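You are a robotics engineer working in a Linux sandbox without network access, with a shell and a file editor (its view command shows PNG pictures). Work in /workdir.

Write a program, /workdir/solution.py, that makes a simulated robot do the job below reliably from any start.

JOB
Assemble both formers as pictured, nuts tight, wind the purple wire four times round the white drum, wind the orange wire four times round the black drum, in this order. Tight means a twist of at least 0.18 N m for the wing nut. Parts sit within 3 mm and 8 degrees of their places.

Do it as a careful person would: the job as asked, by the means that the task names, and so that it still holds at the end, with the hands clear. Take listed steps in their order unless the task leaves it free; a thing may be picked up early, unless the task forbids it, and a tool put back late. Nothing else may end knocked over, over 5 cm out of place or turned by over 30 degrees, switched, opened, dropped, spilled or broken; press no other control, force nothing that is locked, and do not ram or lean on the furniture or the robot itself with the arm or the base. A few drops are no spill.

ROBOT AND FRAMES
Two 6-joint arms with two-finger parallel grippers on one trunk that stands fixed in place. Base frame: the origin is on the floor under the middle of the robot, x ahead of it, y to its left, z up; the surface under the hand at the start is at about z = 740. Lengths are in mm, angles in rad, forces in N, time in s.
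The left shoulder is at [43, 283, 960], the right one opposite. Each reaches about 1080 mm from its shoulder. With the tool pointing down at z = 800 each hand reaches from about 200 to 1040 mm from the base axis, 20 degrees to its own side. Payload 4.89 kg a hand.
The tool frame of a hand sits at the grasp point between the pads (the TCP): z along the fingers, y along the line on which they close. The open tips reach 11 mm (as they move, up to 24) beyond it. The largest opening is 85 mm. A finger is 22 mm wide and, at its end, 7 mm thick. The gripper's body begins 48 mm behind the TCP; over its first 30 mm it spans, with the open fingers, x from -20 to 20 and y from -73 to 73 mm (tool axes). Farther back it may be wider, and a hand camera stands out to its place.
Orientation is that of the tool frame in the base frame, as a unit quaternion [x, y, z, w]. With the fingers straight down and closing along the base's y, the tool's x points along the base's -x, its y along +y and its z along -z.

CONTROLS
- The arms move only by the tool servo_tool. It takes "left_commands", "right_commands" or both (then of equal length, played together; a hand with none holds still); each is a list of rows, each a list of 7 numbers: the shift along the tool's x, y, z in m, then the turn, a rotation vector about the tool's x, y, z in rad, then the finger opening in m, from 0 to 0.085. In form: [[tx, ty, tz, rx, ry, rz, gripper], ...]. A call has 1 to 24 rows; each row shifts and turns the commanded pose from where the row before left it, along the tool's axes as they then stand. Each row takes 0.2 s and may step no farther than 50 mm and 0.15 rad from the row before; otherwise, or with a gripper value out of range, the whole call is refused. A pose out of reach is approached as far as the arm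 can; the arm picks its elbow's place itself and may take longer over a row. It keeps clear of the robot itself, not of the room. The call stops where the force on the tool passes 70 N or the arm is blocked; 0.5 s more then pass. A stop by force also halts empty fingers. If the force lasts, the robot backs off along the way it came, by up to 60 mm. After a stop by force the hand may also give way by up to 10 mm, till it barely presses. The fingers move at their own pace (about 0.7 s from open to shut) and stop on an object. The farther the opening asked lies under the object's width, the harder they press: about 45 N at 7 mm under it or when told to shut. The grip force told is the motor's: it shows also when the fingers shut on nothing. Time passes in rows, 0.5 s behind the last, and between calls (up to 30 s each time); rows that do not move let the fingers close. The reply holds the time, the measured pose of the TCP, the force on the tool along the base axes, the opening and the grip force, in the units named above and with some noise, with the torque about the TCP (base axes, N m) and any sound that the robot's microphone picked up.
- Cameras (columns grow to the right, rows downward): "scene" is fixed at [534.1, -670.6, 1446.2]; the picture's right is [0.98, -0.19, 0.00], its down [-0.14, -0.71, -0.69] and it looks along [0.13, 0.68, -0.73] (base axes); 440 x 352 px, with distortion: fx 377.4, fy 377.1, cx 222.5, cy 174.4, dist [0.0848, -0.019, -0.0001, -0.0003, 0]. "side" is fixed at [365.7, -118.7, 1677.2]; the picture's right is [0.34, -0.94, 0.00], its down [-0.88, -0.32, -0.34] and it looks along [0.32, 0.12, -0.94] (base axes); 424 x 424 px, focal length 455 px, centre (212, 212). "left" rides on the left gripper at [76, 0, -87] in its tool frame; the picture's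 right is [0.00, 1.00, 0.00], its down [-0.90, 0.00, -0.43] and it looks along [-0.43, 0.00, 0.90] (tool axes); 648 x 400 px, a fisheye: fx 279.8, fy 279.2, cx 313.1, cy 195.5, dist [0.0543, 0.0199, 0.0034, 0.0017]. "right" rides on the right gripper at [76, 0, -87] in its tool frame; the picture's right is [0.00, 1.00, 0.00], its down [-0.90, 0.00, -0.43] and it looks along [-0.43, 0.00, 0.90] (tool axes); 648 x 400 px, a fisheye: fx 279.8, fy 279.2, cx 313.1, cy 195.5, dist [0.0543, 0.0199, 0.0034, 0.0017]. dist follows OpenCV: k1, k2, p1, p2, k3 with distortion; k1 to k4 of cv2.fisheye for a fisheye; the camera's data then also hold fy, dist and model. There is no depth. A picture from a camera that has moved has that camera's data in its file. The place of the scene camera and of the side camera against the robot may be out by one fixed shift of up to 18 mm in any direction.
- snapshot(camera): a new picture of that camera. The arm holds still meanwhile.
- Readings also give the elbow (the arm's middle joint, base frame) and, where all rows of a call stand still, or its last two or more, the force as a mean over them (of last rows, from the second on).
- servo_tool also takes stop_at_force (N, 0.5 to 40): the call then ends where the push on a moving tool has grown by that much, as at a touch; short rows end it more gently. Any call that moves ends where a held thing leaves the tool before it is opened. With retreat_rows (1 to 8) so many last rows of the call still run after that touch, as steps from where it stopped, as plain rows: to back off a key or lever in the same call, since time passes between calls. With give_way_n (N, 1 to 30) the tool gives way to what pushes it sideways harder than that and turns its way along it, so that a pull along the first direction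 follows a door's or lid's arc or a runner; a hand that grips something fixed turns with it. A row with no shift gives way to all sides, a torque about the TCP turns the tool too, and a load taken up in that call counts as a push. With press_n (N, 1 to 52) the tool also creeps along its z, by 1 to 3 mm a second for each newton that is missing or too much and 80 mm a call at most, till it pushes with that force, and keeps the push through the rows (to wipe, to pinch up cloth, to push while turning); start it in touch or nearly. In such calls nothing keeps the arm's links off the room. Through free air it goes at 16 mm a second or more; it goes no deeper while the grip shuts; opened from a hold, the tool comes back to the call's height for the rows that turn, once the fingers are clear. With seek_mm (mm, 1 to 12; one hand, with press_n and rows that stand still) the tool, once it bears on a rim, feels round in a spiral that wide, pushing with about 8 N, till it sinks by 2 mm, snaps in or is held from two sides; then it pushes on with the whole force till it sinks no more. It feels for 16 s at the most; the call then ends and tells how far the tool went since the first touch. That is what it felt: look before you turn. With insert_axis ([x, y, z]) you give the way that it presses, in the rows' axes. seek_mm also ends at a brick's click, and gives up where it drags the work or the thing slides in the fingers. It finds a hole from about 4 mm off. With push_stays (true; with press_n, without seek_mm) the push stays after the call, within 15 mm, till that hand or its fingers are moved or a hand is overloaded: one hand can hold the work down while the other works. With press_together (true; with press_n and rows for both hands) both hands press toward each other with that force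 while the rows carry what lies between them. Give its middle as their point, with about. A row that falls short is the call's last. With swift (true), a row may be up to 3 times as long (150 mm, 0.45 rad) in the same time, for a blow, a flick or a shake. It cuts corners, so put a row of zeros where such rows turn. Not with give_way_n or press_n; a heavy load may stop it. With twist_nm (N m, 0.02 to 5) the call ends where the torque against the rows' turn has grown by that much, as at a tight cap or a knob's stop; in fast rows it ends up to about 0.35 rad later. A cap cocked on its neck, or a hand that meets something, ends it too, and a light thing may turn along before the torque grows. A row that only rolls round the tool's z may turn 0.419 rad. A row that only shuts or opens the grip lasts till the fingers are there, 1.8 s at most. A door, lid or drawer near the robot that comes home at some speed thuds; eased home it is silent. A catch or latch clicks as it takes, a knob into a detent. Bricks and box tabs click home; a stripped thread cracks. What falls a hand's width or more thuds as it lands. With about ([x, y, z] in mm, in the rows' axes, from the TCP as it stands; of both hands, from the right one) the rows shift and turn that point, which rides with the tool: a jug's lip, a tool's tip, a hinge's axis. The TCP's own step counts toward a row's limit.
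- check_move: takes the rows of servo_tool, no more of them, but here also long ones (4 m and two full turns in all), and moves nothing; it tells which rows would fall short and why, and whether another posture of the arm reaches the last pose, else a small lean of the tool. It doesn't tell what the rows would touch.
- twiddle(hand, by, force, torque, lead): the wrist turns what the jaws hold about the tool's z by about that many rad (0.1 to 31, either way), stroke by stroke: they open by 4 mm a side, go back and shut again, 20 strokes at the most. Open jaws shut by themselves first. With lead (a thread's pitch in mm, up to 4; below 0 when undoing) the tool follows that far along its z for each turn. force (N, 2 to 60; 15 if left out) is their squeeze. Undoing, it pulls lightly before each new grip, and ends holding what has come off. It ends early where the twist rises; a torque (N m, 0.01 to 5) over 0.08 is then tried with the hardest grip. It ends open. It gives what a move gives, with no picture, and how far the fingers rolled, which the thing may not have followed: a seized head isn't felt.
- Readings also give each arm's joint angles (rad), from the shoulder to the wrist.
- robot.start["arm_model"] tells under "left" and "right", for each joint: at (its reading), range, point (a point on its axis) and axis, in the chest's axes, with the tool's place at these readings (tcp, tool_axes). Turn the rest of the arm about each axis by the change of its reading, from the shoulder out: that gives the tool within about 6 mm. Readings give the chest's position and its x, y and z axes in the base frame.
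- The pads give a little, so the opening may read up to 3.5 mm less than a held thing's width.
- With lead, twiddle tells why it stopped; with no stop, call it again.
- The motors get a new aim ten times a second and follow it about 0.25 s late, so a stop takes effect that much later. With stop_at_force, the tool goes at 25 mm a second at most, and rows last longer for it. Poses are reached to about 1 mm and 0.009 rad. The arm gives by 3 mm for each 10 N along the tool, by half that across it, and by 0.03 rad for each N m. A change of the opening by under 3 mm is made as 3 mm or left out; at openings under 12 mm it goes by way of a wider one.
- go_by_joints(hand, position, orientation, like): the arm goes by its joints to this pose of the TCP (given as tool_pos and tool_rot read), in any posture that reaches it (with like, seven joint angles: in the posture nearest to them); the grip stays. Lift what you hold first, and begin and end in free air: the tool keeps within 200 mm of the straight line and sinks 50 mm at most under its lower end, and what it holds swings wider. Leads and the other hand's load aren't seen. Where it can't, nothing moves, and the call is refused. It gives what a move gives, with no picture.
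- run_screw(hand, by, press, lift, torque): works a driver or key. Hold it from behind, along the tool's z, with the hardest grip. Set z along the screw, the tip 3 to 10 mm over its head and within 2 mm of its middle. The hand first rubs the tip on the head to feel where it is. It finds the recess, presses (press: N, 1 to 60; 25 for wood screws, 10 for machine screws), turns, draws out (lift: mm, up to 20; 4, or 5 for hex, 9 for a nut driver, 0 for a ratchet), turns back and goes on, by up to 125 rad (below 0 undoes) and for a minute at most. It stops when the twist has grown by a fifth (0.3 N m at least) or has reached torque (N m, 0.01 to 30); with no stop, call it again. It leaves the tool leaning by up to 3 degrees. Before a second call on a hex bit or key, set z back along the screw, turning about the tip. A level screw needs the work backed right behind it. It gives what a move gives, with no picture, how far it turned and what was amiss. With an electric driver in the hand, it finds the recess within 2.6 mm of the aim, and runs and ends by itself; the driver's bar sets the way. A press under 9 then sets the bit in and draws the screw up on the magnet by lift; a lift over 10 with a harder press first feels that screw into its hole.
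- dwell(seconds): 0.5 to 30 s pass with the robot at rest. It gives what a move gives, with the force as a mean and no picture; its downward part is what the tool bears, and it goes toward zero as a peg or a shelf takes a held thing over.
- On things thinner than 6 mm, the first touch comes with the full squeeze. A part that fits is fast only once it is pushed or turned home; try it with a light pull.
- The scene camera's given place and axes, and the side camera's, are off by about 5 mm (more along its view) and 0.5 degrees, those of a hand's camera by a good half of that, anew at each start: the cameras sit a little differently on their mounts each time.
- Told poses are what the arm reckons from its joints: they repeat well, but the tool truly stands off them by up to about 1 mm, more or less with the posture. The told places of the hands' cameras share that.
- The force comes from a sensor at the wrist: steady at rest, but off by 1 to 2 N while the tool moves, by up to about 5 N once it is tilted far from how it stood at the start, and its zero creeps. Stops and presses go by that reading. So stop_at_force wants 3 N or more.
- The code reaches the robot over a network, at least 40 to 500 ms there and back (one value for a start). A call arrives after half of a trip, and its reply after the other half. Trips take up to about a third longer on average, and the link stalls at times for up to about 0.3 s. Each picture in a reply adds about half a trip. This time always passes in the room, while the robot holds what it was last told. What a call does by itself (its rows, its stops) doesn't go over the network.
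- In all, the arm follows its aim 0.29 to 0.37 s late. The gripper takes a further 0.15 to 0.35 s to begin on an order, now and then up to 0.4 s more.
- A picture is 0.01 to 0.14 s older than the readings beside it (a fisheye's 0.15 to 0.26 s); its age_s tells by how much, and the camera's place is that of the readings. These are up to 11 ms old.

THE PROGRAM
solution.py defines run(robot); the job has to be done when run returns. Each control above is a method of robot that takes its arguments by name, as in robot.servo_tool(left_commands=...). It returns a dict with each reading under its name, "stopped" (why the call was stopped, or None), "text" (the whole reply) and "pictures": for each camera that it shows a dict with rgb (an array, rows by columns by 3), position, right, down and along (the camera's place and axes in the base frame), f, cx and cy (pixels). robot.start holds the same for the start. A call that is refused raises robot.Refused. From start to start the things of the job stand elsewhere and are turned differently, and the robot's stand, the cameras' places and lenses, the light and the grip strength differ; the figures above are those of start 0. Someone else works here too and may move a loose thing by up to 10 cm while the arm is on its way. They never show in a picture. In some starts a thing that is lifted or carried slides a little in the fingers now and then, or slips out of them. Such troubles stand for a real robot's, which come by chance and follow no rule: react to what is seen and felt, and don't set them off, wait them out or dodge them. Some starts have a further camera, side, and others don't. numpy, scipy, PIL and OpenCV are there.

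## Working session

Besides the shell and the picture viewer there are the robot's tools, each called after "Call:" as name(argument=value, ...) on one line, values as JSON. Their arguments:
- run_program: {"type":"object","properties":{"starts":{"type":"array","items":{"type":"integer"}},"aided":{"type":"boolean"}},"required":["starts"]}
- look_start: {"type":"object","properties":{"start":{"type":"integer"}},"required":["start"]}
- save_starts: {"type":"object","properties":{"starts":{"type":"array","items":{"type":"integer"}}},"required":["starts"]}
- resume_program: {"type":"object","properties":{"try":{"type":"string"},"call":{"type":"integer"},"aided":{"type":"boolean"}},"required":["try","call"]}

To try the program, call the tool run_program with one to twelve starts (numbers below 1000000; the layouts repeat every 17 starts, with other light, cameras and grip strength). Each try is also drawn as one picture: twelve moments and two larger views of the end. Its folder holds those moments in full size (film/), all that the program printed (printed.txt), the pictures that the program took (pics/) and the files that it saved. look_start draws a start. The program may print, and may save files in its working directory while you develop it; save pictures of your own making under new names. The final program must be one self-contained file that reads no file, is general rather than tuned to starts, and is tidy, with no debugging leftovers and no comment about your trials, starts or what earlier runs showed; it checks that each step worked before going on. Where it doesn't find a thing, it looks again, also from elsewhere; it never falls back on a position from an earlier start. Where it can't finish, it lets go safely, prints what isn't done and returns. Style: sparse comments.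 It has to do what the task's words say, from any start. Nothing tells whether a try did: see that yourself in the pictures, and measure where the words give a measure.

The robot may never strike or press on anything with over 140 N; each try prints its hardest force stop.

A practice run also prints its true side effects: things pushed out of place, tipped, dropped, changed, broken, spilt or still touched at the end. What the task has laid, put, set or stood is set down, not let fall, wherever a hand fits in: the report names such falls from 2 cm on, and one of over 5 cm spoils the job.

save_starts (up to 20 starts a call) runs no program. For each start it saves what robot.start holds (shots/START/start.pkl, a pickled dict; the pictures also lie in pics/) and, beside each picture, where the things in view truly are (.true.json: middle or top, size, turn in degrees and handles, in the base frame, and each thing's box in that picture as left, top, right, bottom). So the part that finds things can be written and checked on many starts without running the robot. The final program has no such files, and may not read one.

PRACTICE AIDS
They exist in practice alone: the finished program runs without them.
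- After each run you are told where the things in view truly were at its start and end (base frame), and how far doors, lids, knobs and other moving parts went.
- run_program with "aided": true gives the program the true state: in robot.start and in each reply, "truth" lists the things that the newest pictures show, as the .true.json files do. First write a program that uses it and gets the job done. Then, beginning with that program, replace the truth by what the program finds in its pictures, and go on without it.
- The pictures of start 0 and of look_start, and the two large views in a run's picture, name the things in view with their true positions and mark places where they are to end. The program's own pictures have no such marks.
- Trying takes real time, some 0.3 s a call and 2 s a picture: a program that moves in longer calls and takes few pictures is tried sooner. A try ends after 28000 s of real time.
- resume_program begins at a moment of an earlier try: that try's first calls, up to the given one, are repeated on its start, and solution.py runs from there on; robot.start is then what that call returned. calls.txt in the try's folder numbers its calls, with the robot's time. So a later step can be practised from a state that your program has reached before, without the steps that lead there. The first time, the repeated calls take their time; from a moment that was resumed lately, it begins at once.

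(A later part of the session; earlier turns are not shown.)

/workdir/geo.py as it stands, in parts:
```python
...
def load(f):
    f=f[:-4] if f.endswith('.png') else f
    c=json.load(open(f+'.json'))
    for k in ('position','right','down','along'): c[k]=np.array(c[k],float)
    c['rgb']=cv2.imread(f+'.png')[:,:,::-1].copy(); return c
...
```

```bash
cd /workdir && cat src/job.py
```

```text
def hand_points(opening):
    """Points on the fingers, the gripper's body and its camera, in the tool frame."""
    g, tip = opening / 2, tip_reach(opening)
    depths = np.concatenate([np.arange(0, 48, 6.0), np.arange(48, 130, 10.0)])
    half_x = np.interp(depths, [0, 30, 38, 90, 130], [11, 11, 20, 22, 40])
    half_y = np.interp(depths, [0, 19, 36, 44, 60, 85], [g + 7.5, g + 14, g + 18, g + 32, g + 38, 74])
    points = [(x, s * y, tip - d) for d, hx, hy in zip(depths, half_x, half_y) for x in (-hx, 0, hx) for s in (-1, 1)
              for y in ((g, hy) if d < 65 else (0, hy / 2, hy))]
    points += [(x, y, z) for x, z in ((40, -70), (70, -68), (98, -80), (98, -115)) for y in (-25, 0, 25)]
    return np.array(points, float)


@dataclass(eq=False)
class Part:
    kind: Kind
    pose: np.ndarray


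@dataclass(eq=False)
class Former:
    """end is +1 or -1: the end of the plate at which its post stands."""
    name: str
    end: float
    drum: Kind
    wire: str
    colour: tuple
    mounted: list


@dataclass(eq=False)
class Grasp:
    arm: Arm
    hover: np.ndarray
    pos: np.ndarray
    yaw: float
    lean: np.ndarray
    opening: float
    width: float
    direct: bool


class Hold:
    """How a part sits in a hand."""

    def __init__(self, arm, kind, pose):
        self.arm, self.kind = arm, kind
        self.offset, self.turn = (arm.pos - pose[:3]) @ axes_of(pose), axes_of(pose).T @ arm.rot

    def pose(self):
        axes = self.arm.rot @ self.turn.T
        yaw = np.arctan2(axes[1, 0] - axes[0, 1], axes[0, 0] + axes[1, 1])
        tilt = Rotation.from_matrix(about_z(-yaw) @ axes).as_rotvec()
        return np.array([*(self.arm.pos - axes @ self.offset), yaw, *tilt[:2]])

    def tool(self, foot, yaw):
        """The tool's position, yaw and lean with the part upright at that place."""
        pos = foot + about_z(yaw) @ self.offset
        return (pos, *self.arm.split(pos, about_z(yaw) @ self.turn))


class Bench:
    """What is known of the things on the table, and the ways to learn it."""

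    def __init__(self, robot):
        self.arms = [Arm(robot, 'left'), Arm(robot, 'right')]
        self.formers = [Former('large', 1, WHITE, 'purple', PURPLE, []), Former('small', -1, BLACK, 'orange', ORANGE, [])]
        self.plates, self.parts = {}, []
        self.table, self.leaflet = 740.0, 2000.0

    @property
    def floor(self):
        return self.table + TRAVEL

    @property
    def plate(self):
        return self.plates[self.arms[0]]

    def post(self, former, plate=None):
        plate = self.plate if plate is None else plate
        return plate[:3] + former.end * POST_OFFSET * heading(plate[3] + PI / 2)

    def hands(self, former):
        """The arm on the former's side, and the other."""
        return self.arms[::1 if self.post(former)[1] > self.plate[1] else -1]

    def ground(self, points):
        x, y = np.moveaxis(np.abs((points - self.plate[:3]) @ about_z(self.plate[3]))[..., :2], -1, 0)
        level = np.where((x < PLATE_HALF[0]) & (y < PLATE_HALF[1]), PLATE_TOP, 0.0)
        return self.table + np.where(np.hypot(x, y - POST_OFFSET) < FLANGE_RADIUS, FLANGE_TOP, level)

    def clearance(self, points, but=None, plate=True):
        """The least distance from points to the things on the table."""
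        discs = []
        for former in self.formers:
            heights = [(FLANGE_RADIUS, FLANGE_TOP), (9, STUD_TOP)]
            heights += [(43 if kind is STAR else 27, kind.seat + kind.height) for kind in former.mounted]
            discs += [(*self.post(former)[:2], radius, self.table + top) for radius, top in heights]
        for part in self.parts:
            if part is not but:
                discs += [(*(part.pose[:3] + about_z(part.pose[3]) @ (x, y, 0))[:2], radius, part.pose[2] + part.kind.height)
                          for x, y, radius in part.kind.discs]
        discs = np.array(discs)
        beside = np.linalg.norm(points[:, None, :2] - discs[:, :2], axis=2) - discs[:, 2]
        least = np.maximum(beside, points[:, 2:] - discs[:, 3]).min()
        if plate:
            local = (points - self.plate[:3]) @ about_z(self.plate[3])
            least = min(least, (np.abs(local) - [*PLATE_HALF, PLATE_TOP]).max(1).min())
        return min(least, (self.leaflet + 0.5 * (points[:, 2] - self.table) - points[:, 0]).min())

    def room(self, pos, yaw, lean, opening, **options):
        return self.clearance(pos + hand_points(opening) @ attitude(yaw, lean).T, **options)

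    def park(self, arm):
        home = np.array([430.0, 430.0 * arm.side, self.table + 280])
        if np.linalg.norm(arm.pos - home) > 10:
            arm.travel(home, 0.0, (0, 0), self.floor)

    def bring(self, arm, pos, yaw, lean, opening=None):
        """Takes a hand to a pose over the things, with the other out of its way."""
        self.park(self.arms[arm is self.arms[0]])
        arm.travel(pos, yaw, lean, self.floor, opening)

    def looks(self, arm, aims):
        """Pictures for those aims (target, distance, yaw, lean) that the arm can take."""
        views = []
        for target, *rest in aims:
            pose = arm.viewpoint(at(target, self.table), *rest)
            if pose is not None:
                self.bring(arm, *pose, 85.0)
                views.append(arm.look())
        return views

    def wide_aims(self, arm):
        middle = self.plates[arm][:2]
        return [(middle + (x, y * arm.side), 360, 0.0) for x, y in ((130, 140), (-80, 110))]

    def calibrate(self, arm):
        """Finds the plate, and from several views of it how the hand's camera sits on its mount."""
        views, plate = [], None
        for x, y in ((680, 80), (800, 250), (560, 200), (800, -50)):
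            views += self.looks(arm, [((x, y * arm.side), 430, 0.0)])
            plate = find_plate(views, self.table)
            if plate is not None:
                break
        else:
            raise Trouble('the plate was not found')
        self.plates[arm] = plate
        near = plate[:2] + (0, 75 * arm.side)
        pan = arm.pan(near)
        aims = [(near, distance, pan + turn, tilt * heading(pan + turn)[:2])
                for turn, tilt, distance in ((0, 0, 240), (-1.9, -0.3, 270), (-0.6, 0.4, 240), (1.0, -0.3, 270), (2.4, 0.2, 240))]
        views += self.looks(arm, self.wide_aims(arm) + aims)
        plate, share, error = fit(views, red, plate_outline, plate, np.array([20, 20, 3, 0.1, 0, 0]), (9, 5, 3, 1.5, 1), np.zeros(6))
        if share < 0.5:
            raise Trouble('the plate was not seen well enough')
        colours, seen = views[0].sample(plan(plate, (150, 330), 5.0, plate[2]))
        self.plates[arm], arm.camera_error, arm.table_colour = plate, error, np.median(colours[seen], 0)
        for view in views:
            view.correct(error)
            view.balance(arm.table_colour)
        return views

    def survey(self):
        views = [view for arm in self.arms for view in self.calibrate(arm)]
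        self.table = np.mean([plate[2] for plate in self.plates.values()])
        self.leaflet = find_leaflet(views, self.plate)
        self.parts = self.scan(views, self.plate[:2] + (30, 0), (260, 480), 0.45)

    def search(self):
        """Takes stock of the loose parts anew, from more places."""
        views = []
        for arm in sorted(self.arms, key=lambda arm: arm.pos[2]):
            middle = self.plates[arm][:2]
            views += self.looks(arm, self.wide_aims(arm) + [(middle + (x, 300 * arm.side), 360, 0.0) for x in (-80, 130)]
                                + [(middle, 300, arm.pan(middle))])
        self.parts = self.scan(views, self.plate[:2] + (30, 0), (260, 560), 0.42)

    def scan(self, views, centre, half, least):
        parts = []
        for kind in KINDS:
            loose = sum(kind not in former.mounted and kind in (former.drum, STAR, NUT) for former in self.formers)
            if loose:
                grid = plan(centre, half, kind.cell, self.table)
                grid[..., 2] = self.ground(grid)
                poses = [pose for pose in find_parts(views, kind, grid, least)
                         if min(np.linalg.norm((pose[:3] - self.post(former))[:2]) for former in self.formers) > 18]
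                parts += [Part(kind, pose) for pose in poses[:loose]]
        return parts

    def look_closely(self, arm, part):
        """Updates the part and its neighbours from one picture; False if the part is not in it."""
        fresh, stale = self.scan([arm.look()], part.pose, (135, 135), 0.65), list(self.parts)
        pairs = [(np.linalg.norm((new.pose - old.pose)[:2]), new, old) for new in fresh for old in stale if new.kind is old.kind]
        for distance, new, old in sorted(pairs, key=lambda pair: pair[0]):
            if distance < 130 and new in fresh and old in stale:
                old.pose = new.pose
                fresh.remove(new)
                stale.remove(old)
        self.parts += fresh
        return part not in stale


class Assembly:
    """Puts the parts on the posts."""

    def __init__(self, bench):
        self.bench, self.hold = bench, None

    def grasps(self, part, former, arms):
        """The ways to take a part, with their costs. A direct grasp also serves to mount it."""
        bench, kind = self.bench, part.kind
        foot = part.pose[:3]
        for arm in arms:
            pan = arm.pan(foot)
            mounts = arm.reaches(at(bench.post(former), bench.floor + 15), arm.pan(bench.post(former)))
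            for k in range(0, 24, 1 if kind is former.drum else 6):
                yaw = pan + wrap(part.pose[3] + k * PI / 12 - pan)
                across = kind is NUT and k % 12 == 6
                width = 40.0 if across else kind.width
                for tilt in np.array([0, 1, 2, 3, 4]) * (0.15 if kind is former.drum else 0.055):
                    lean = tilt * heading(yaw)[:2] * np.sign(heading(yaw)[:2] @ arm.outward(foot))
                    tip = tip_reach(width)
                    rise = 11.5 if across else max(kind.grip_height - tip, 1.0 + 11 * np.sin(tilt))
                    pos = foot + rise * UP - tip * attitude(yaw, lean)[:, 2]
                    hover = arm.above(pos, bench.floor, yaw, lean)
                    if hover is None or not arm.reaches(pos + 25 * UP, yaw, lean):
                        continue
                    direct = mounts and tilt == 0 and k % 6 == 0 and not across
                    way = (pos, (pos + 25 * UP + hover) / 2)
                    for margin in (kind.opening - kind.width, 7.0):
                        room = min(bench.room(p, yaw, lean, width + margin, but=part, plate=foot[2] < bench.table + 4) for p in way)
                        cost = (-min(room, 5) + 0.3 * abs(yaw - pan) + 10 * tilt + 0.7 * (margin == 7) + 3 * (not direct)
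                                + 1.5 * (arm is not bench.hands(former)[0]) * direct)
                        if room > 1:
                            yield cost, Grasp(arm, hover, pos, yaw, lean, width + margin, width, direct)

    def best_grasp(self, part, former, arms):
        options = list(self.grasps(part, former, arms))
        if not options:
            raise Trouble('no hand can take the %s' % part.kind.name)
        return min(options, key=lambda option: option[0])[1]

    def choose(self, kind, former):
        bench = self.bench
        if not any(part.kind is kind for part in bench.parts):
            bench.search()
        parts = [part for part in bench.parts if part.kind is kind]
        if not parts:
            raise Trouble('no %s was found standing on the table' % kind.name)
        side = bench.hands(former)[0].side
        return max(parts, key=lambda part: side * part.pose[1] + 500 * (part.pose[2] > bench.table + 4))

    def take(self, part, former):
        bench = self.bench
        for _ in range(4):
            grasp, before = self.best_grasp(part, former, bench.arms), part.pose
            arm = grasp.arm
            bench.bring(arm, grasp.hover, grasp.yaw, grasp.lean, 85.0)
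            if not bench.look_closely(arm, part):
                bench.parts.remove(part)
                raise Trouble('the %s is not where it was' % part.kind.name)
            if np.linalg.norm((part.pose - before)[:2]) < 8:
                break
        grasp = self.best_grasp(part, former, [arm])
        arm.move(grasp.hover, grasp.yaw, grasp.lean, grasp.opening, within=1.0)
        way = [(pos, grasp.yaw, grasp.lean) for pos in (grasp.pos + 25 * UP, grasp.pos)]
        if not arm.follow(way, 6.0, stop_at_force=5):
            raise Trouble('the fingers met something on their way to the %s' % part.kind.name)
        arm.move(grasp.pos, grasp.yaw, grasp.lean, within=0.6)
        arm.grip(0.0)
        if abs(arm.gap - grasp.width) > 4:
            arm.grip(grasp.opening)
            raise Trouble('the %s was not gripped well' % part.kind.name)
        bench.parts.remove(part)
        self.hold = Hold(arm, part.kind, part.pose)
        arm.rise(bench.floor)
        return grasp

    def look_in_hand(self):
        """Measures how the part sits in the fingers, and gives the picture."""
        arm, kind = self.hold.arm, self.hold.kind
        view, expected = arm.look(), self.hold.pose()
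        found = find_parts([view], kind, plan(expected, (60, 60), kind.cell, expected[2]), 0.0, check_tone=False)
        starts = [expected] + [np.array([*pose[:3], expected[3] + wrap(pose[3] - expected[3], kind.period), *expected[4:]])
                               for pose in found[:1]]
        fits = [refine([view], kind, pose, (3, 2, 1, 0.7), (4, 4, 4, 0.1, 0.15, 0.15)) for pose in starts]
        pose, share = max(fits, key=lambda item: item[1])
        if abs(pose[2] - expected[2]) < 1.5 and np.hypot(*(pose - expected)[4:]) < 0.04:
            pose[[2, 4, 5]] = expected[[2, 4, 5]]
            pose = refine([view], kind, pose, (1.5, 0.7))[0]
        if share > 0.4:
            self.hold = Hold(arm, kind, pose)
        return view

    def best_stand(self, feet, yaws, opening, prefer=0.0):
        """Of the places and yaws given, the handiest for the held part: its foot and its yaw."""
        bench, hold, options = self.bench, self.hold, []
        arm = hold.arm
        for rank, foot in enumerate(feet):
            for part_yaw in yaws:
                pos, yaw, lean = hold.tool(foot, part_yaw)
                if arm.reaches(pos, yaw, lean) and arm.reaches(at(pos, bench.floor), yaw, lean):
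                    room = bench.room(pos, yaw, lean, opening, plate=False)
                    options.append((-min(room, 6) + abs(yaw - arm.pan(pos) - prefer) + 0.2 * rank, foot, part_yaw))
        if not options:
            raise Trouble('the %s hand cannot bring the %s there' % (arm.name, hold.kind.name))
        return min(options, key=lambda option: option[0])[1:]

    def let_go(self, opening):
        arm, self.hold = self.hold.arm, None
        arm.grip(opening)
        arm.rise(self.bench.floor)

    def set_down(self, taker):
        """Stands the held part on the free middle of the plate, within the taker's reach."""
        bench, arm, kind = self.bench, self.hold.arm, self.hold.kind
        plate, opening = bench.plates[arm], min(arm.gap + 14, 85.0)
        spots = [(0, 0), (-14, 8), (-20, 16), (-30, 16), (-100, 0), (-100, 60), (-100, -60), (-140, 0), (110, 0), (110, 90)]
        feet = [plate[:3] + (x, y * taker.side, 0) for x, y in spots]
        feet = [at(foot, bench.ground(foot)) for foot in feet]
        size = max(np.hypot(x, y) + radius for x, y, radius in kind.discs)
        rim = circle(0, 0, size, 2, 0, 8.0)[:, :3]
        feet = [foot for foot in feet if taker.reaches(at(foot, bench.floor + 10), taker.pan(foot))
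                and bench.clearance(foot + rim, plate=foot[2] < bench.table + 4) > 2]
        foot, yaw = self.best_stand(feet, plate[3] + np.arange(12) * PI / 6, opening)
        pos, *bearing = self.hold.tool(foot, yaw)
        arm.travel(at(pos, bench.floor), *bearing, bench.floor)
        self.look_in_hand()
        pos, *bearing = self.hold.tool(foot, yaw)
        arm.move(at(pos, bench.floor), *bearing)
        arm.lower(pos[2] + 10)
        arm.lower(pos[2] - 12, force=3.0, step=2.0)
        bench.parts.append(Part(kind, np.array([*foot, yaw, 0, 0])))
        self.let_go(opening)

    def over_post(self, former, yaw):
        """Centres the held part just over the stud, and gives the post's place as this hand sees it."""
        bench, arm = self.bench, self.hold.arm
        plate = bench.plates[arm]
        above = (STUD_TOP + 8) * UP
        arm.travel(*self.hold.tool(bench.post(former, plate) + above, yaw), bench.floor)
        view = self.look_in_hand()
        seen, share, _ = fit([view], red, plate_outline, plate, np.array([2, 2, 0, 0.002, 0, 0]), (2.5, 1.5, 1))
        post = bench.post(former, seen if share > 0.4 and np.linalg.norm(seen - plate) < 3 else plate)
        arm.move(*self.hold.tool(post + above, yaw), within=0.4)
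        return post

    def slide_on(self, z):
        """Lowers the held part until its foot is at z, feeling for the hole where it bears on the post."""
        arm = self.hold.arm
        goal = z + arm.pos[2] - self.hold.pose()[2]
        for _ in range(3):
            arm.lower(goal - 4, step=4.0)
            if arm.pos[2] < goal + 2.5:
                return True
            bearing = arm.pos[2]
            arm.play(arm.still(3), press_n=10, seek_mm=3, insert_axis=list(-UP @ arm.rot))
            if arm.pos[2] > bearing - 4:
                break
        return arm.pos[2] < goal + 2.5

    def put_on(self, former):
        bench, kind = self.bench, self.hold.kind
        plate = bench.plates[self.hold.arm]
        yaws = plate[3] + (np.arange(24) * PI / 12 if kind is NUT else np.arange(4) * PI / 2)
        yaw = self.best_stand([bench.post(former) + kind.seat * UP], yaws, kind.opening, PI / 2 * (kind is NUT))[1]
        for nudge in (0.0, 0.03, -0.03):
            post = self.over_post(former, yaw + nudge)
            if self.slide_on(post[2] + (NUT_START if kind is NUT else kind.seat)):
                break
        else:
            raise Trouble('the %s would not go on the post' % kind.name)
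        if kind is NUT:
            self.screw(post)
        self.let_go(50.0 if kind is NUT else kind.opening)

    def turn(self, axis, angle, descent=0.0, **options):
        """Turns the hand clockwise about an upright axis; False if the twist stopped it."""
        arm = self.hold.arm
        poses = []
        for f in np.linspace(0, 1, int(abs(angle) / 0.13) + 2)[1:]:
            turned = about_z(-angle * f)
            poses.append((axis + turned @ (arm.pos - axis) - descent * f * UP, arm.yaw - angle * f, turned[:2, :2] @ arm.lean))
        return arm.follow(poses, **options)

    def start_thread(self, axis):
        """Gives the nut its first half turn, until a light pull shows that the thread has caught."""
        arm = self.hold.arm
        for _ in range(4):
            self.turn(axis, PI, PITCH / 2 + 1.2)
            arm.rest()
            pushed = arm.force[2]
            arm.follow([(arm.pos + 2.2 * UP, arm.yaw, arm.lean)])
            arm.rest()
            if arm.force[2] < min(pushed - 4, -2.5):
                return
            self.turn(axis, -PI)
            arm.lower(arm.pos[2] - 6, force=4.0, step=2.0)
        raise Trouble('the nut did not catch on the thread')

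    def stroke(self, axis, zero):
        """Half a turn of the nut; True once it is tight."""
        arm, end = self.hold.arm, self.hold.arm.yaw - PI
        torque = 0.0
        while arm.yaw > end + 0.03 or (torque > 0.1 and arm.yaw > end - 1.1):
            left = arm.yaw - end
            if torque < 0.1 and left > 0.03 and self.turn(axis, left, left / PI * (PITCH / 2 + 0.3), twist_nm=0.12):
                arm.rest()
            else:
                self.turn(axis, 0.09)
                arm.rest()
            torque = arm.twist - zero
            if torque > TIGHT:
                return True
        return False

    def screw(self, post):
        arm, axis = self.hold.arm, post.copy()
        start = arm.yaw
        self.start_thread(axis)
        turns = 0.5
        while turns < 9:
            arm.grip(50.0)
            foot = post[2] + max(NUT_START - PITCH * turns, NUT.seat)
            arm.move(at(axis, foot + 28.5), start, (0, 0), within=0.6)
            arm.rest()
            zero, unloaded = arm.twist, arm.force.copy()
            arm.grip(0.0)
            if not 14 < arm.gap < 21:
                arm.grip(50.0)
                raise Trouble('the nut was not found on the stud')
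            self.hold = Hold(arm, NUT, np.array([*at(axis, foot), start, 0, 0]))
            if self.stroke(axis, zero):
                return
            turns += 0.5
            axis[:2] += np.clip(0.08 * (arm.force - unloaded)[:2], -0.6, 0.6)
        raise Trouble('the nut did not get tight')

    def confirm(self, arm, kind, former):
        """Checks in a picture that the part sits on its seat."""
        view = arm.look()
        plate = self.bench.plates[arm]
        pose = np.array([*self.bench.post(former, plate) + kind.seat * UP, plate[3], 0, 0])
        if kind is NUT:
            pose[3] = wing_yaw([view], pose)
        seen, share = refine([view], kind, pose, (2.5, 1.5, 1), (1, 1, 3, 0.1, 0, 0))
        if share < 0.4 or np.linalg.norm(seen[:3] - pose[:3]) > 3:
            raise Trouble('the %s is not seen on its seat' % kind.name)

    def mount(self, kind, former):
        for _ in range(10):
            try:
                grasp = self.take(self.choose(kind, former), former)
                if not grasp.direct:
                    self.set_down(self.bench.hands(former)[0])
                    continue
                self.put_on(former)
                self.confirm(grasp.arm, kind, former)
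                former.mounted.append(kind)
                return
            except Trouble as trouble:
                print('Trying again:', trouble)
                self.recover(former)
        raise Trouble('the %s could not be put on the %s former' % (kind.name, former.name))

    def recover(self, former):
        """Leaves both hands empty and above the things."""
        for arm in self.bench.arms:
            arm.rest()
            arm.rise(self.bench.floor)
        if self.hold is not None and self.hold.arm.gap > 10:
            self.set_down(self.bench.hands(former)[0])
        self.hold = None


NUT_START, PITCH, TIGHT = 75.0, 1.25, 0.4


class Winding:
    """Winds one wire. The far hand lifts it by its finger tips and offers the end to the near hand, which carries it round."""

    def __init__(self, bench, former):
        self.bench, self.former = bench, former
        self.winder, self.helper = bench.hands(former)
        self.side = self.winder.side
        self.post = bench.post(former, bench.plates[self.winder])
        self.meeting = self.post + (-153, -35 * self.side, 85)

    def line_near(self, view, centre, half):
        lines = wire_ends(view, self.former.colour, plan(centre, half, 1.0, self.bench.table + 1))
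        return min(lines, key=lambda line: np.linalg.norm((line[0] - centre)[:2]), default=None)

    def find_end(self):
        for x, y, distance in ((-60, 80, 380), (-130, 0, 300), (0, 200, 400)):
            for view in self.bench.looks(self.winder, [(self.post[:2] + (x, y * self.side), distance, 0.0)]):
                line = self.line_near(view, self.post + (-130, 0, 0), (260, 400))
                if line is not None:
                    return line
        raise Trouble('no end of the %s wire was found' % self.former.wire)

    def pinch_pose(self, arm, line):
        way = line[32] - line[20]
        pan = arm.pan(line[26])
        return at(line[26], self.bench.table + 28), pan + wrap(np.arctan2(way[1], way[0]) - pan)

    def pinch(self, arm, line):
        """Takes the wire off the table, 52 mm from its end."""
        bench = self.bench
        for _ in range(3):
            pos, yaw = self.pinch_pose(arm, line)
            bench.bring(arm, at(pos, bench.table + 110), yaw, (0, 0), 85.0)
            before, line = line, self.line_near(arm.look(), line[0], (170, 170))
            if line is None:
                raise Trouble('the end of the %s wire is not where it was' % self.former.wire)
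            if np.linalg.norm(line[0] - before[0]) < 10:
                break
        pos, yaw = self.pinch_pose(arm, line)
        arm.move(pos + 14 * UP, yaw, (0, 0), 14.0, within=1.0)
        if not arm.lower(pos[2] + 2) or arm.lower(pos[2] - 9, force=3.0, step=1.0):
            raise Trouble('the table was not felt where the wire lies')
        arm.follow([(arm.pos - 1.5 * UP, arm.yaw, arm.lean)])
        arm.grip(0.0)

    def draw_closer(self, line):
        """The near hand drags the end to where the far hand reaches it."""
        arm = self.winder
        self.pinch(arm, line)
        shift = -45 * heading(arm.yaw)
        arm.follow([(arm.pos + 3 * UP, arm.yaw, arm.lean), (arm.pos + 3 * UP + shift, arm.yaw, arm.lean)], 10.0)
        arm.grip(20.0)

    def hand_over(self, line):
        bench, winder, helper, side = self.bench, self.winder, self.helper, self.side
        self.pinch(helper, line)
        yaw = -rad(30) * side
        way, lean = heading(yaw), rad(62) * heading(yaw)[:2]
        winder.travel(self.post + (-253, 215 * side, 210), yaw, 0.8 * lean, bench.floor, 30.0)
        halfway = self.post + (-128, 5 * side, 50), (2 * helper.yaw + yaw) / 3, (0, 0)
        helper.follow([halfway, (self.meeting + 23 * UP, yaw, (0, 0))], 20.0)
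        helper.look()
        winder.move(self.meeting - 100 * way + 10 * UP, yaw, lean)
        winder.look()
        winder.move(self.meeting - 42 * way + 4 * UP, yaw, lean, within=1.5)
        winder.look()
        winder.grip(0.0)
        helper.grip(25.0)
        helper.move(helper.pos + 80 * UP)
        bench.park(helper)
        winder.look()

    def orbit(self, turn, radius, height):
        return self.post + radius * heading(PI + 2 * PI * turn * self.side) + height * UP

    def carry_round(self):
        arm, yaw = self.winder, -rad(20) * self.side
        far = self.post + at(100 * arm.outward(self.post), 64)
        lean = next((tilt * arm.outward(self.post) for tilt in np.arange(0, 0.4, 0.04)
                     if arm.reaches(far, yaw, tilt * arm.outward(self.post))), None)
        arm.follow([(self.post + (-123, -35 * self.side, 110), yaw, lean), (self.orbit(0.055, 104, 64), yaw, lean)], 30.0)
        arm.move(self.orbit(0.055, 104, 64), yaw, lean)
        arm.look()
        turns = np.arange(0.055, LAST_TURN + 0.01, 1 / 32)
        poses = [(self.orbit(t, np.interp(t, [0, 0.3, 3.9, 4.2], [104, 96, 96, 86]), 64), yaw, lean) for t in turns]
        rows = arm.rows_through(poses, 42.0)
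        for i in range(0, len(rows), 8):
            if not arm.play(rows[i:i + 8]) or np.linalg.norm(arm.force) > 35:
                raise Trouble('the %s wire caught on something' % self.former.wire)
        arm.look()
        arm.move(arm.pos - 22 * UP)
        arm.grip(30.0)
        arm.rise(self.bench.floor)

    def run(self):
        for _ in range(4):
            line = self.find_end()
            if self.helper.reaches(*self.pinch_pose(self.helper, line)) and self.helper.reaches(
                    at(line[26], self.bench.table + 110), self.pinch_pose(self.helper, line)[1]):
                break
            self.draw_closer(line)
        self.hand_over(line)
        self.carry_round()
        pan = self.winder.pan(self.post)
        self.bench.looks(self.winder, [(self.post[:2], 260, pan + a, 0.5 * heading(pan + a)[:2]) for a in (-1.0, 0.8)])


LAST_TURN = 4.31


def run(robot):
    bench = Bench(robot)
    assembly = Assembly(bench)
    steps = [('finding the parts', bench.survey)]
    for kinds in ((WHITE, BLACK), (STAR, STAR), (NUT, NUT)):
        steps += [('the %s of the %s former' % (kind.name, former.name), partial(assembly.mount, kind, former))
                  for kind, former in zip(kinds, bench.formers)]
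    steps += [('winding the %s wire' % former.wire, lambda former=former: Winding(bench, former).run()) for former in bench.formers]
    for index, (name, step) in enumerate(steps):
        try:
            step()
        except (Trouble, robot.Refused) as trouble:
            print('Stopped:', trouble)
            print('Not done:', '; '.join(name for name, _ in steps[index:]))
            break
    for arm in bench.arms:
        bench.park(arm)
```

```bash
cd /workdir && cat src/vision.py; cat t10.py; cat dat.py
```

```text
def polygon(corners, z, sign, spacing=1.5, margin=1.0, closed=True):
    """Edge points of an anticlockwise outline: x, y, z, outward normal, and +1 where the inside is brighter."""
    corners, rows = np.array(corners, float), []
    for a, b in list(zip(corners, np.roll(corners, -1, 0)))[:None if closed else -1]:
        length = np.linalg.norm(b - a)
        way = (b - a) / length
        for s in np.linspace(margin, length - margin, max(2, int(length / spacing))):
            rows.append([*(a + s * way), z, way[1], -way[0], 0, sign])
    return np.array(rows)


def box(x, y, half_x, half_y):
    return [(x - half_x, y - half_y), (x + half_x, y - half_y), (x + half_x, y + half_y), (x - half_x, y + half_y)]


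def circle(x, y, radius, z, sign, spacing=1.5):
    angles = np.linspace(0, 2 * PI, 4 * int(np.ceil(PI * radius / 2 / spacing)), endpoint=False)
    return np.array([[x + radius * c, y + radius * s, z, c, s, 0, sign] for c, s in zip(np.cos(angles), np.sin(angles))])


def repeated(edges, times):
    turns = [about_z(2 * PI * k / times).T for k in range(times)]
    return np.vstack([np.hstack([edges[:, :3] @ t, edges[:, 3:6] @ t, edges[:, 6:]]) for t in turns])


def axes_of(pose):
    """A pose is a position, a yaw, and tilts about the part's own x and y."""
    return about_z(pose[3]) @ Rotation.from_rotvec([pose[4], pose[5], 0]).as_matrix()


def placed(edges, pose):
    axes = axes_of(pose)
    return np.hstack([pose[:3] + edges[:, :3] @ axes.T, edges[:, 3:6] @ axes.T, edges[:, 6:]])


def faces(view, edges):
    """Which edges have their wall turned to the camera."""
    return ((view.place - edges[:, :3]) * edges[:, 3:6]).sum(1) > 0


def plan(centre, half, step, z):
    """A level grid of points whose rows run along x and whose columns run along y."""
    x, y = (c + step * np.arange(-int(h / step), int(h / step) + 1) for c, h in zip(centre, half))
    return np.dstack([*np.meshgrid(x, y, indexing='ij'), np.full((len(x), len(y)), float(z))])


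def slopes(views, channel, grid, floor):
    """Direction fields of the edges on a plan, and its mean brightness, over the views that show each cell."""
    total, weight = np.zeros((5,) + grid.shape[:2], np.float32), np.full(grid.shape[:2], 1e-3, np.float32)
    for view in views:
        values, seen = view.sample(grid, channel(view))
        u, v = np.gradient(cv2.GaussianBlur(values, (0, 0), 0.8))
        size = np.hypot(u, v) + floor
        u, v = u / size, v / size
        way = view.place - grid
        trust = cv2.erode(seen.astype(np.float32), np.ones((5, 5))) * (300 * way[..., 2] / (way**2).sum(2))**2
        total += trust * np.array([u, v, u * u - v * v, 2 * u * v, values])
        weight += trust
    return total / weight


def match(fields, edges, step, yaws):
    """At each cell of a plan: how well the edges agree with the fields, and at which yaw."""
    n = int(np.hypot(edges[:, 0], edges[:, 1]).max() / step) + 2
    best, turn = np.full(fields[0].shape, -1.0), np.zeros(fields[0].shape)
    for yaw in yaws:
        x, y, _, nx, ny, _, sign = placed(edges, np.array([0, 0, 0, yaw, 0, 0])).T
        cells = (np.round(x / step).astype(int) + n, np.round(y / step).astype(int) + n)
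        either, score = sign == 0, 0
        for field, weight in zip(fields, (-sign * nx, -sign * ny, either * (nx * nx - ny * ny), either * 2 * nx * ny)):
            if weight.any():
                kernel = np.zeros((2 * n + 1, 2 * n + 1), np.float32)
                np.add.at(kernel, cells, weight / len(edges))
                score = score + cv2.filter2D(field, -1, kernel, borderType=cv2.BORDER_CONSTANT)
        turn[score > best] = yaw
        best = np.maximum(best, score)
    return best, turn


def find_edges(view, image, edges, reach):
    """For each edge point: whether a step in brightness lies near it, its pixel, and the picture's direction across it."""
    points, normals, signs = edges[:, :3], edges[:, 3:6], edges[:, 6:]
    pixels = view.project(points)
    along = view.project(points + 0.1 * np.cross(UP, normals)) - pixels
    across = along[:, ::-1] * [1, -1] / np.linalg.norm(along, axis=1, keepdims=True)
    scale = ((view.project(points + 0.1 * normals) - pixels) * across).sum(1) / 0.1
    across *= np.sign(scale)[:, None]
    reach = np.maximum(reach * np.abs(scale), 1.2)
    offsets = 0.5 * np.arange(-int(2 * reach.max()) - 2, int(2 * reach.max()) + 3)
    line = (pixels[:, None] + offsets[:, None] * across[:, None]).astype(np.float32)
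    profile = cv2.remap(image, line, None, cv2.INTER_CUBIC)
    slope = ndimage.gaussian_filter1d(profile, 1.6, axis=1, order=1, mode='nearest')
    slope = np.where(signs == 0, np.abs(slope), -signs * slope)
    near = np.abs(offsets) <= reach[:, None]
    k, rows = np.argmax(np.where(near, slope, -np.inf), 1), np.arange(len(edges))
    a, b, c = slope[rows, k - 1], slope[rows, k], slope[rows, k + 1]
    seen = ((cv2.remap(view.clear, line, None, cv2.INTER_NEAREST) > 0) | ~near).all(1)
    good = seen & (b >= a) & (b > c) & (b > 0.4 + 0.01 * profile[rows, k])
    shift = offsets[k] + 0.25 * (a - c) / np.where(good, a - 2 * b + c, 1)
    return good, pixels + shift[:, None] * across, across, seen


def fit(views, channel, outline, pose, spread, reaches, camera=None):
    """Fits a pose, and on request the camera's error, to the edges of outline(view, pose) in the views.

    Gives the pose, the share of the visible edge that was confirmed, and the camera's error."""
    start = np.concatenate([pose, [0.0], np.zeros(6) if camera is None else camera])
    prior = np.concatenate([pose, np.zeros(7)])
    spread = np.concatenate([spread, [0.5], np.zeros(6) if camera is None else CAMERA_SPREAD])
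    free, state = spread > 0, start.copy()

    def misfit(values):
        state[free] = values
        errors = []
        for view, edges, pixels, across in found:
            if camera is not None:
                view.correct(state[7:])
            miss = ((view.project(placed(edges, state)[:, :3]) - pixels) * across).sum(1)
            errors.append((miss + state[6] * edges[:, 6]) / 0.4)
        errors = np.concatenate(errors)
        return np.concatenate([errors / (1 + errors**2 / softness**2)**0.375, 2 * (values - prior[free]) / spread[free]])

    for reach in reaches:
        found, visible, softness = [], 0, 1 + reach
        for view in views:
            edges = outline(view, state[:6])
            good, pixels, across, seen = find_edges(view, channel(view), placed(edges, state), reach)
            found.append((view, edges[good], pixels[good], across[good]))
            visible += seen.sum()
        errors = misfit(least_squares(misfit, state[free], x_scale=spread[free], max_nfev=12).x)[:-free.sum()]
    return state[:6], (np.abs(errors) < 1.6).sum() / max(visible, 0.4 * len(edges)), state[7:]


CAMERA_SPREAD = np.array([3.0, 3.0, 3.0, 0.006, 0.006, 0.006])
POST_OFFSET, PLATE_HALF, FLANGE_RADIUS = 110.0, (58.4, 175.7), 49.3
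PLATE_RIM = polygon(box(0, 0, *PLATE_HALF), 7.1, -1, 5.0, 4.0)
FLANGES = np.vstack([circle(0, s * POST_OFFSET, FLANGE_RADIUS, 13.8, 1, 3.0) for s in (-1, 1)])
MARKS = np.vstack([circle(0, -POST_OFFSET, 26.85, 14.3, -1, 2.0)]
                  + [polygon(box(-40.1, s * 29.75, 8.1, 22.15), 8.2, 1, 2.0, 2.0) for s in (-1, 1)])


def plate_outline(view, pose):
    rim = PLATE_RIM.copy()
    rim[faces(view, placed(rim, pose)), 2] = 0.9
    return np.vstack([rim, FLANGES[~faces(view, placed(FLANGES, pose))], MARKS])


def find_plate(views, table):
    """The rough pose of the plate, with the large former on its +y side, or None."""
    grid = plan((750, 0), (380, 520), 3.0, table + PLATE_TOP)
    fields = slopes(views, lambda view: np.log((view.rgb[..., 0] + 8) / (view.rgb[..., 1] + 8)), grid, 0.02)
    score, turn = match(fields, np.vstack([PLATE_RIM, FLANGES]), 3.0, rad(np.arange(-90, 90, 3)))
    cell = np.unravel_index(score.argmax(), score.shape)
    pose = np.array([*grid[cell][:2], table, turn[cell], 0, 0])
    discs = [slopes(views, grey, placed(circle(0, s * POST_OFFSET, 20, FLANGE_TOP, 0), pose)[:, :3].reshape(4, -1, 3), 1)[4].mean()
             for s in (1, -1)]
    pose[3] += PI * (discs[0] < discs[1])
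    return pose if score[cell] > 0.3 else None


def grey(view):
    return view.tone.mean(2)


def red(view):
    return view.tone[..., 0].copy()


def yellow(view):
    return 60 + 0.5 * (view.tone[..., 0] + view.tone[..., 1]) - view.tone[..., 2]


def drum_edges(radius, sign, slot_half):
    rim = circle(0, 0, radius, 45, sign)
    slot = polygon([(radius - 1, slot_half[1]), (12.1, slot_half[0]), (12.1, -slot_half[0]), (radius - 1, -slot_half[1])],
                   45, sign, 1.2, closed=False)
    slots = repeated(slot * [1, 1, 1, 1, 1, 1, -1], 4)
    return np.vstack([rim[np.abs(rim[:, :2]).min(1) > 4.5], slots, polygon(box(0, 0, 6.4, 6.4), 45, -1, 0.8, 1.2)])


@dataclass(eq=False)
class Kind:
    """A kind of part. Heights count from its foot; tones are the limits of its face's brightness, the table's being 100."""
    name: str
    height: float
    face: float
    period: float
    edges: np.ndarray
    channel: object
    tones: tuple
    cell: float
    discs: list
    width: float
    opening: float
    grip_height: float
    seat: float


RING = circle(0, 0, 9.15, 11, 1, 1.0)
NUT_EDGES = np.vstack([circle(0, 0, 3.8, 11, -1, 0.7), RING[np.abs(RING[:, 1]) > 3.5],
                       repeated(polygon(box(16.3, 0, 3.3, 1.65), 20, 1, 1.0, 0.7), 2)])
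STAR_EDGES = np.vstack([repeated(polygon([(16, 0), (34.6, 23.3), (23.3, 34.6), (0, 16)], 9, 1, closed=False), 4),
                        polygon(box(0, 0, 6.4, 6.4), 9, -1, 0.8, 1.2)])
WHITE = Kind('white drum', 45, 45, PI / 2, drum_edges(27.0, 1, (2.45, 2.95)), grey, (100, 400), 1.5,
             discs=[(0, 0, 27)], width=53.5, opening=72, grip_height=43, seat=14)
BLACK = Kind('black drum', 45, 45, PI / 2, drum_edges(20.9, 0, (3.1, 3.2)), grey, (0, 85), 1.5,
             discs=[(0, 0, 21)], width=41.5, opening=60, grip_height=44, seat=14)
STAR = Kind('star', 9, 9, PI / 2, STAR_EDGES, yellow, (100, 400), 2.0,
            discs=[(0, 0, 21)] + [(x, y, 13) for x, y in box(0, 0, 22, 22)], width=48.5, opening=68, grip_height=22.3, seat=59)
NUT = Kind('nut', 20, 11, PI, NUT_EDGES, grey, (40, 400), 1.0,
           discs=[(0, 0, 9.5), (-14, 0, 6), (14, 0, 6)], width=18, opening=32, grip_height=27, seat=68)
KINDS = (WHITE, BLACK, STAR, NUT)


def refine(views, kind, pose, reaches=(3.0, 1.5, 1.0), spread=(5, 5, 0, 0.15, 0, 0)):
    """The fitted pose of a part, and the share of its edges that the views confirm."""
    return fit(views, kind.channel, lambda view, _: kind.edges, pose, np.array(spread, float), reaches)[:2]


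def wing_yaw(views, pose):
    """The direction in which a nut's wing tips outshine what lies beside them."""
    yaws = np.arange(0, PI, rad(2))
    spots = np.array([(s * x, y, 20.0) for y in (0, -3.6, 3.6) for s in (-1, 1) for x in (14.5, 16.5, 18.5)])
    grid = np.array([pose[:3] + spots @ about_z(yaw).T for yaw in yaws])
    contrast = 0 * yaws
    for view in views:
        values, seen = view.sample(grid, grey(view))
        values = np.log(values.clip(0) + 10).reshape(-1, 3, 2, 3).mean(3)
        contrast += ((values[:, 0] - values[:, 1:].max(1)) * seen.reshape(-1, 3, 2, 3)[:, 0].all(2)).mean(1)
    return yaws[contrast.argmax()]


def find_parts(views, kind, grid, least, check_tone=True):
    """The poses on a plan at which at least that share of a part's edges is confirmed, the surest first."""
    fields = slopes(views, lambda view: np.log(kind.channel(view).clip(0) + 10), grid + kind.face * UP, 0.025 * kind.cell)
    if kind is NUT:
        score, turn = match(fields, np.vstack([circle(0, 0, 3.8, 0, -1, 0.7), RING]), kind.cell, [0.0])
    else:
        score, turn = match(fields, kind.edges, kind.cell, np.arange(0, kind.period, rad(6)))
    if check_tone:
        ring = np.hypot(*np.meshgrid(*[np.arange(-12, 13) * kind.cell] * 2)) - (6.5 if kind is NUT else 11)
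        ring = (np.abs(ring) < 1.5).astype(np.float32)
        tone = np.exp(cv2.filter2D(fields[4], -1, ring / ring.sum())) - 10
        score *= (kind.tones[0] < tone) & (tone < kind.tones[1])
    peaks = np.argwhere((score > 0.3) & (score == ndimage.maximum_filter(score, int(30 / kind.cell))))
    found = []
    for cell in sorted(map(tuple, peaks), key=lambda c: -score[c])[:7]:
        pose = np.array([*grid[cell], turn[cell], 0, 0])
        near = [view for view in views if view.sample(pose[None, None, :3] + kind.face * UP)[1].all()]
        if kind is NUT:
            pose[3] = wing_yaw(near, pose)
        if near:
            pose, share = refine(near, kind, pose)
            if share >= least:
                found.append((share * score[cell], pose))
    return [pose for _, pose in sorted(found, key=lambda item: -item[0])]


def find_leaflet(views, plate):
    """The x of the leaflet's foot, which is far off if there is none."""
    grid = plan(plate[:2] + [270, 0], (190, 480), 3.0, plate[2])
    paper = cv2.morphologyEx((slopes(views, grey, grid, 1)[4] > 118).astype(np.uint8), cv2.MORPH_OPEN, np.ones((1, 50)))
    return grid[paper > 0][:, 0].min(initial=2000.0) - 10


def wire_ridges(view, colour, grid):
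    """How strongly each cell of a plan shows a thin line of that colour, and which cells are in view."""
    values, seen = view.sample(grid, np.log(view.tone + 10) @ np.array(colour, np.float32))
    ground = cv2.morphologyEx(cv2.GaussianBlur(values, (0, 0), 1.5), cv2.MORPH_OPEN, np.ones((11, 11)))
    return cv2.GaussianBlur(values - ground, (0, 0), 1.0) * seen, seen


def wire_ends(view, colour, grid):
    """The wire's middle line from each end that is in view, as points 2 mm apart."""
    ridges, seen = wire_ridges(view, colour, grid)
    inside = ndimage.binary_erosion(seen, iterations=8)
    labels = ndimage.label(ridges > 0.07, np.ones((3, 3)))[0]
    lines = []
    for label in np.flatnonzero(np.bincount(labels.ravel())[1:] > 150) + 1:
        cells = (labels == label) & (ridges > 0.35 * np.percentile(ridges[labels == label], 90))
        points, weights = grid[cells], ridges[cells]
        tree = cKDTree(points)
        links = tree.sparse_distance_matrix(tree, 3.0).tocsr()
        way = dijkstra(links, indices=weights.argmax())
        for _ in range(2):
            end = np.where(np.isfinite(way), way, -1).argmax()
            way = dijkstra(links, indices=end)
            linked = np.isfinite(way)
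            bins = (way[linked] / 2).astype(int)
            if bins.max() > 35 and linked.sum() < 18 * bins.max() and inside[cells][end]:
                mass = np.bincount(bins, weights[linked])
                line = np.array([np.bincount(bins, (weights * c)[linked]) for c in points.T]).T[mass > 0]
                lines.append(line / mass[mass > 0, None])
    return lines


PURPLE, ORANGE = (0.4, -1.0, 0.6), (1.0, -0.35, -0.65)
from dat import *
g=source('core','vision','job'); globals().update({k:v for k,v in g.items() if not k.startswith('__')})
LAY=pickle.load(open('layouts.pkl','rb'))
st=pickle.load(open('shots/0/start.pkl','rb'))
robot=types.SimpleNamespace(start=st)
K={'white drum':WHITE,'black drum':BLACK,'keeper star':STAR,'wing nut':NUT}
for n in sorted(LAY):
    pl,lf,T=LAY[n]; b=Bench(robot); b.plates={a:pl for a in b.arms}; b.leaflet=pl[0]+230
    b.parts=[Part(K[t['name']],np.array([*t['centre'][:2],740,rad(t['yaw']),0,0])) for t in T if t["name"] in K]
    A=Assembly(b); line='%2d (%d,%d)'%(n,pl[0],pl[1])
    for kinds in ((WHITE, BLACK), (STAR, STAR), (NUT, NUT)):
        for kind,f in zip(kinds,b.formers):
            for it in range(3):
                p=A.choose(kind,f)
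                try: gr=A.best_grasp(p,f,b.arms)
                except Trouble as e: line+=' NONE %s'%np.round(p.pose[:2]); b.parts.remove(p); break
                room=b.room(gr.pos,gr.yaw,gr.lean,gr.opening,but=p,plate=p.pose[2]<744)
                line+=' %s%s%s'%('| '+kind.name[0] if it==0 else '>',gr.arm.name[0].upper(),'' if gr.direct else '~%.0f'%np.degrees(np.linalg.norm(gr.lean)))+('x' if gr.width==40 else '')+('(%.0f)'%room if room<6 else '')
                b.parts.remove(p)
                if gr.direct: break
                arm=gr.arm; arm.pos=gr.pos; arm.rot=attitude(gr.yaw,gr.lean); A.hold=Hold(arm,kind,p.pose)
                class Stop(Exception): pass
                bs=A.best_stand
                def spy(*a,**k):
                    r=bs(*a,**k); raise Stop(r)
                A.best_stand=spy; arm.gap=gr.width
                try: A.set_down(b.hands(f)[0])
                except Stop as e:
                    foot,yaw=e.args[0]; b.parts.append(Part(kind,np.array([*foot,yaw,0,0]))); line+='@%d,%d'%tuple((foot-pl[:3])[:2].round())
                del A.best_stand
            f.mounted.append(kind)
    print(line)
import pickle, glob, types, numpy as np, cv2
from geo import save
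def source(*names):
    g={"__name__":"__main__"}
    exec(compile(''.join(open('src/%s.py'%n).read() for n in names),'sol','exec'),g); return g
def views(g,f):
    out=[]
    for d in pickle.load(open(f,'rb')):
        arm=types.SimpleNamespace(pos=d['pos'],rot=d['rot'],gap=d['gap'],camera_error=np.zeros(6),table_colour=np.full(3,125.))
        v=g['View'](d['pic'],arm); v.tag=d['tag']; v.arm=d['arm']; v.truth=d.get('truth'); out.append(v)
    return out
def show(v,mask=True):
    im=v.rgb.astype(np.uint8).copy()
    if mask: cv2.drawContours(im,cv2.findContours(v.clear,cv2.RETR_LIST,cv2.CHAIN_APPROX_SIMPLE)[0],-1,(255,0,0),1)
    cv2.putText(im,v.arm[0]+' '+v.tag,(4,16),0,0.6,(255,255,0),1); return im
FS=sorted(glob.glob('runs/02[23]_start*/data.pkl'),key=lambda f:int(f.split('start')[1].split('/')[0]))
def num(f): return int(f.split('start')[1].split('/')[0])
def grid(c,hx,hy,res,z):
    x=np.arange(-hx,hx,res); y=np.arange(-hy,hy,res)
    P=np.zeros((len(x),len(y),3)); P[...,0]=c[0]-x[:,None]; P[...,1]=c[1]-y[None]; P[...,2]=z; return P
def u8(a): return np.clip(a,0,255).astype(np.uint8)
def target(v):
    name=v.tag[6:]; d=np.array([0,np.sin(0.0),0])
    c=[t for t in v.truth if t['name']==name]
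    want=v.centre+[0,-70]
    return min(c,key=lambda t:np.linalg.norm(v.project(np.array(t['centre'],float))-want)) if c else None

def ready(g,f):
    cal=pickle.load(open('cal.pkl','rb')); V=views(g,f)
    for arm in ('left','right'):
        W=[v for v in V if v.arm==arm]; pose,err=cal[num(f),arm]
        c,ok=W[0].sample(g['plan'](pose,(150,330),5,740)); col=np.median(c[ok],0)
        for v in W: v.correct(err); v.balance(col); v.plate=pose
    return V
```

View /workdir/start0/pics/000_side.png

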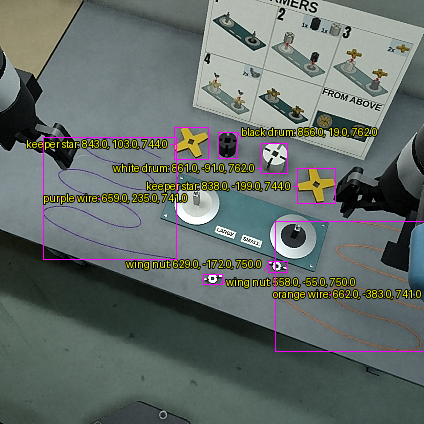

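```bash
cd /workdir && python t10.py; ls v | head -80; ls runs
```

```text
 0 (703,-74) | wR | bR | sL | sR | nL | nR~0x(6)@0,0 >R
 1 (703,-76) | wL | bR | sL | sR NONE [779.  10.] | nR
 2 (802,25) | wL | bL~0@0,0 >R | sL | sR~3@-14,-8 >R | nL~0x(6)@0,0 >L | nR
 3 (703,-25) | wR | bL | sL | sR | nL | nR
 4 (802,-74) | wR | bL~9@0,0 >R | sL | sR | nR~0x(5)@0,0 >L | nR
 5 (702,-75) | wR | bR | sL | sR | nL~0x(6)@0,0 >L | nR
 6 (803,-25) | wR~17@0,0 >L | bL~0@0,0 >R | sL~6@0,0 >L | sR | nR~0x@0,0 >L | nR
 7 (752,-124) | wR | bR | sR | sR | nL NONE [ 677. -211.]
 8 (802,25) | wL | bR | sL | sR~9@0,0 >R | nL NONE [951. -55.]
 9 (803,-74) | wL | bR~17@0,0 >R | sL~3@0,0 >L | sR | nL | nR
10 (703,-75) | wR | bL | sR | sR(5) | nL | nL~0x(6)@0,0 >R
11 (703,-24) | wL | bR | sL | sR | nL(5) | nL~0x(6)@0,0 >R
12 (804,-75) | wR~17@0,0 >L | bL~0@0,0 >R | sL | sR | nL | nR
13 (702,73) | wL | bL | sL | sR NONE [625. 173.] | nR
14 (802,-125) | wR | bL~9@0,0 >R | sL~6@-20,16 >L | sR | nL | nR
15 (751,-75) | wR~9@0,0 >L | bL~9@0,0 >R | sL | sR | nR~0x@0,0 >L | nR
a.png
b.png
c.png
m_left.png
m_right.png
m_scene.png
m_side.png
002_start0
003_start0
004_start0
005_start0
006_start0
007_start0
008_start0
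009_start0
010_start0
011_start0
012_start0
013_start0
014_start0
015_start0
016_start0
017_start0
018_start0
019_start0
020_start0
021_start0
022_start18
022_start19
022_start21
022_start23
023_start17
023_start20
023_start22
023_start24
023_start25
023_start26
023_start27
023_start28
023_start29
023_start30
023_start31
023_start32
```

```bash
cd /workdir && cat > t11.py <<'E'
from dat import *
LAY=pickle.load(open('layouts.pkl','rb'))
for n in sorted(LAY):
    pl,lf,T=LAY[n]
    print(n,np.round(pl[:2]),[(int(t['centre'][0]-pl[0]),int(t['centre'][1]-pl[1]),int(t['yaw'])) for t in T if t['name']=='wing nut'])
E
python t11.py
```

```text
0 [704. -74.] [(-74, -97, 90), (-145, 19, 122)]
1 [703. -77.] [(75, 86, 140), (-119, -52, -90)]
2 [803.  25.] [(-80, -86, 60), (-151, -87, 25)]
3 [704. -25.] [(-109, 2, 60), (87, -27, 90)]
4 [803. -75.] [(-75, 105, 117), (-137, 24, -25)]
5 [703. -75.] [(86, 76, 53), (-91, -36, 29)]
6 [803. -26.] [(-72, 18, -67), (-98, -101, 18)]
7 [ 753. -125.] [(-75, -86, -27), (-108, -28, 150)]
8 [803.  25.] [(148, -80, 161), (-126, 10, -163)]
9 [804. -75.] [(-110, 39, 98), (-161, -49, -83)]
10 [704. -75.] [(-137, 44, 85), (-84, 23, -113)]
11 [703. -25.] [(-79, -86, -132), (-87, 1, 51)]
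12 [805. -75.] [(-104, 64, -51), (-120, -24, -70)]
13 [703.  74.] [(-115, -61, 110), (-77, 99, -131)]
14 [ 802. -125.] [(-121, 13, -167), (-102, -56, 97)]
15 [752. -76.] [(73, -46, -83), (-122, -56, 62)]
```

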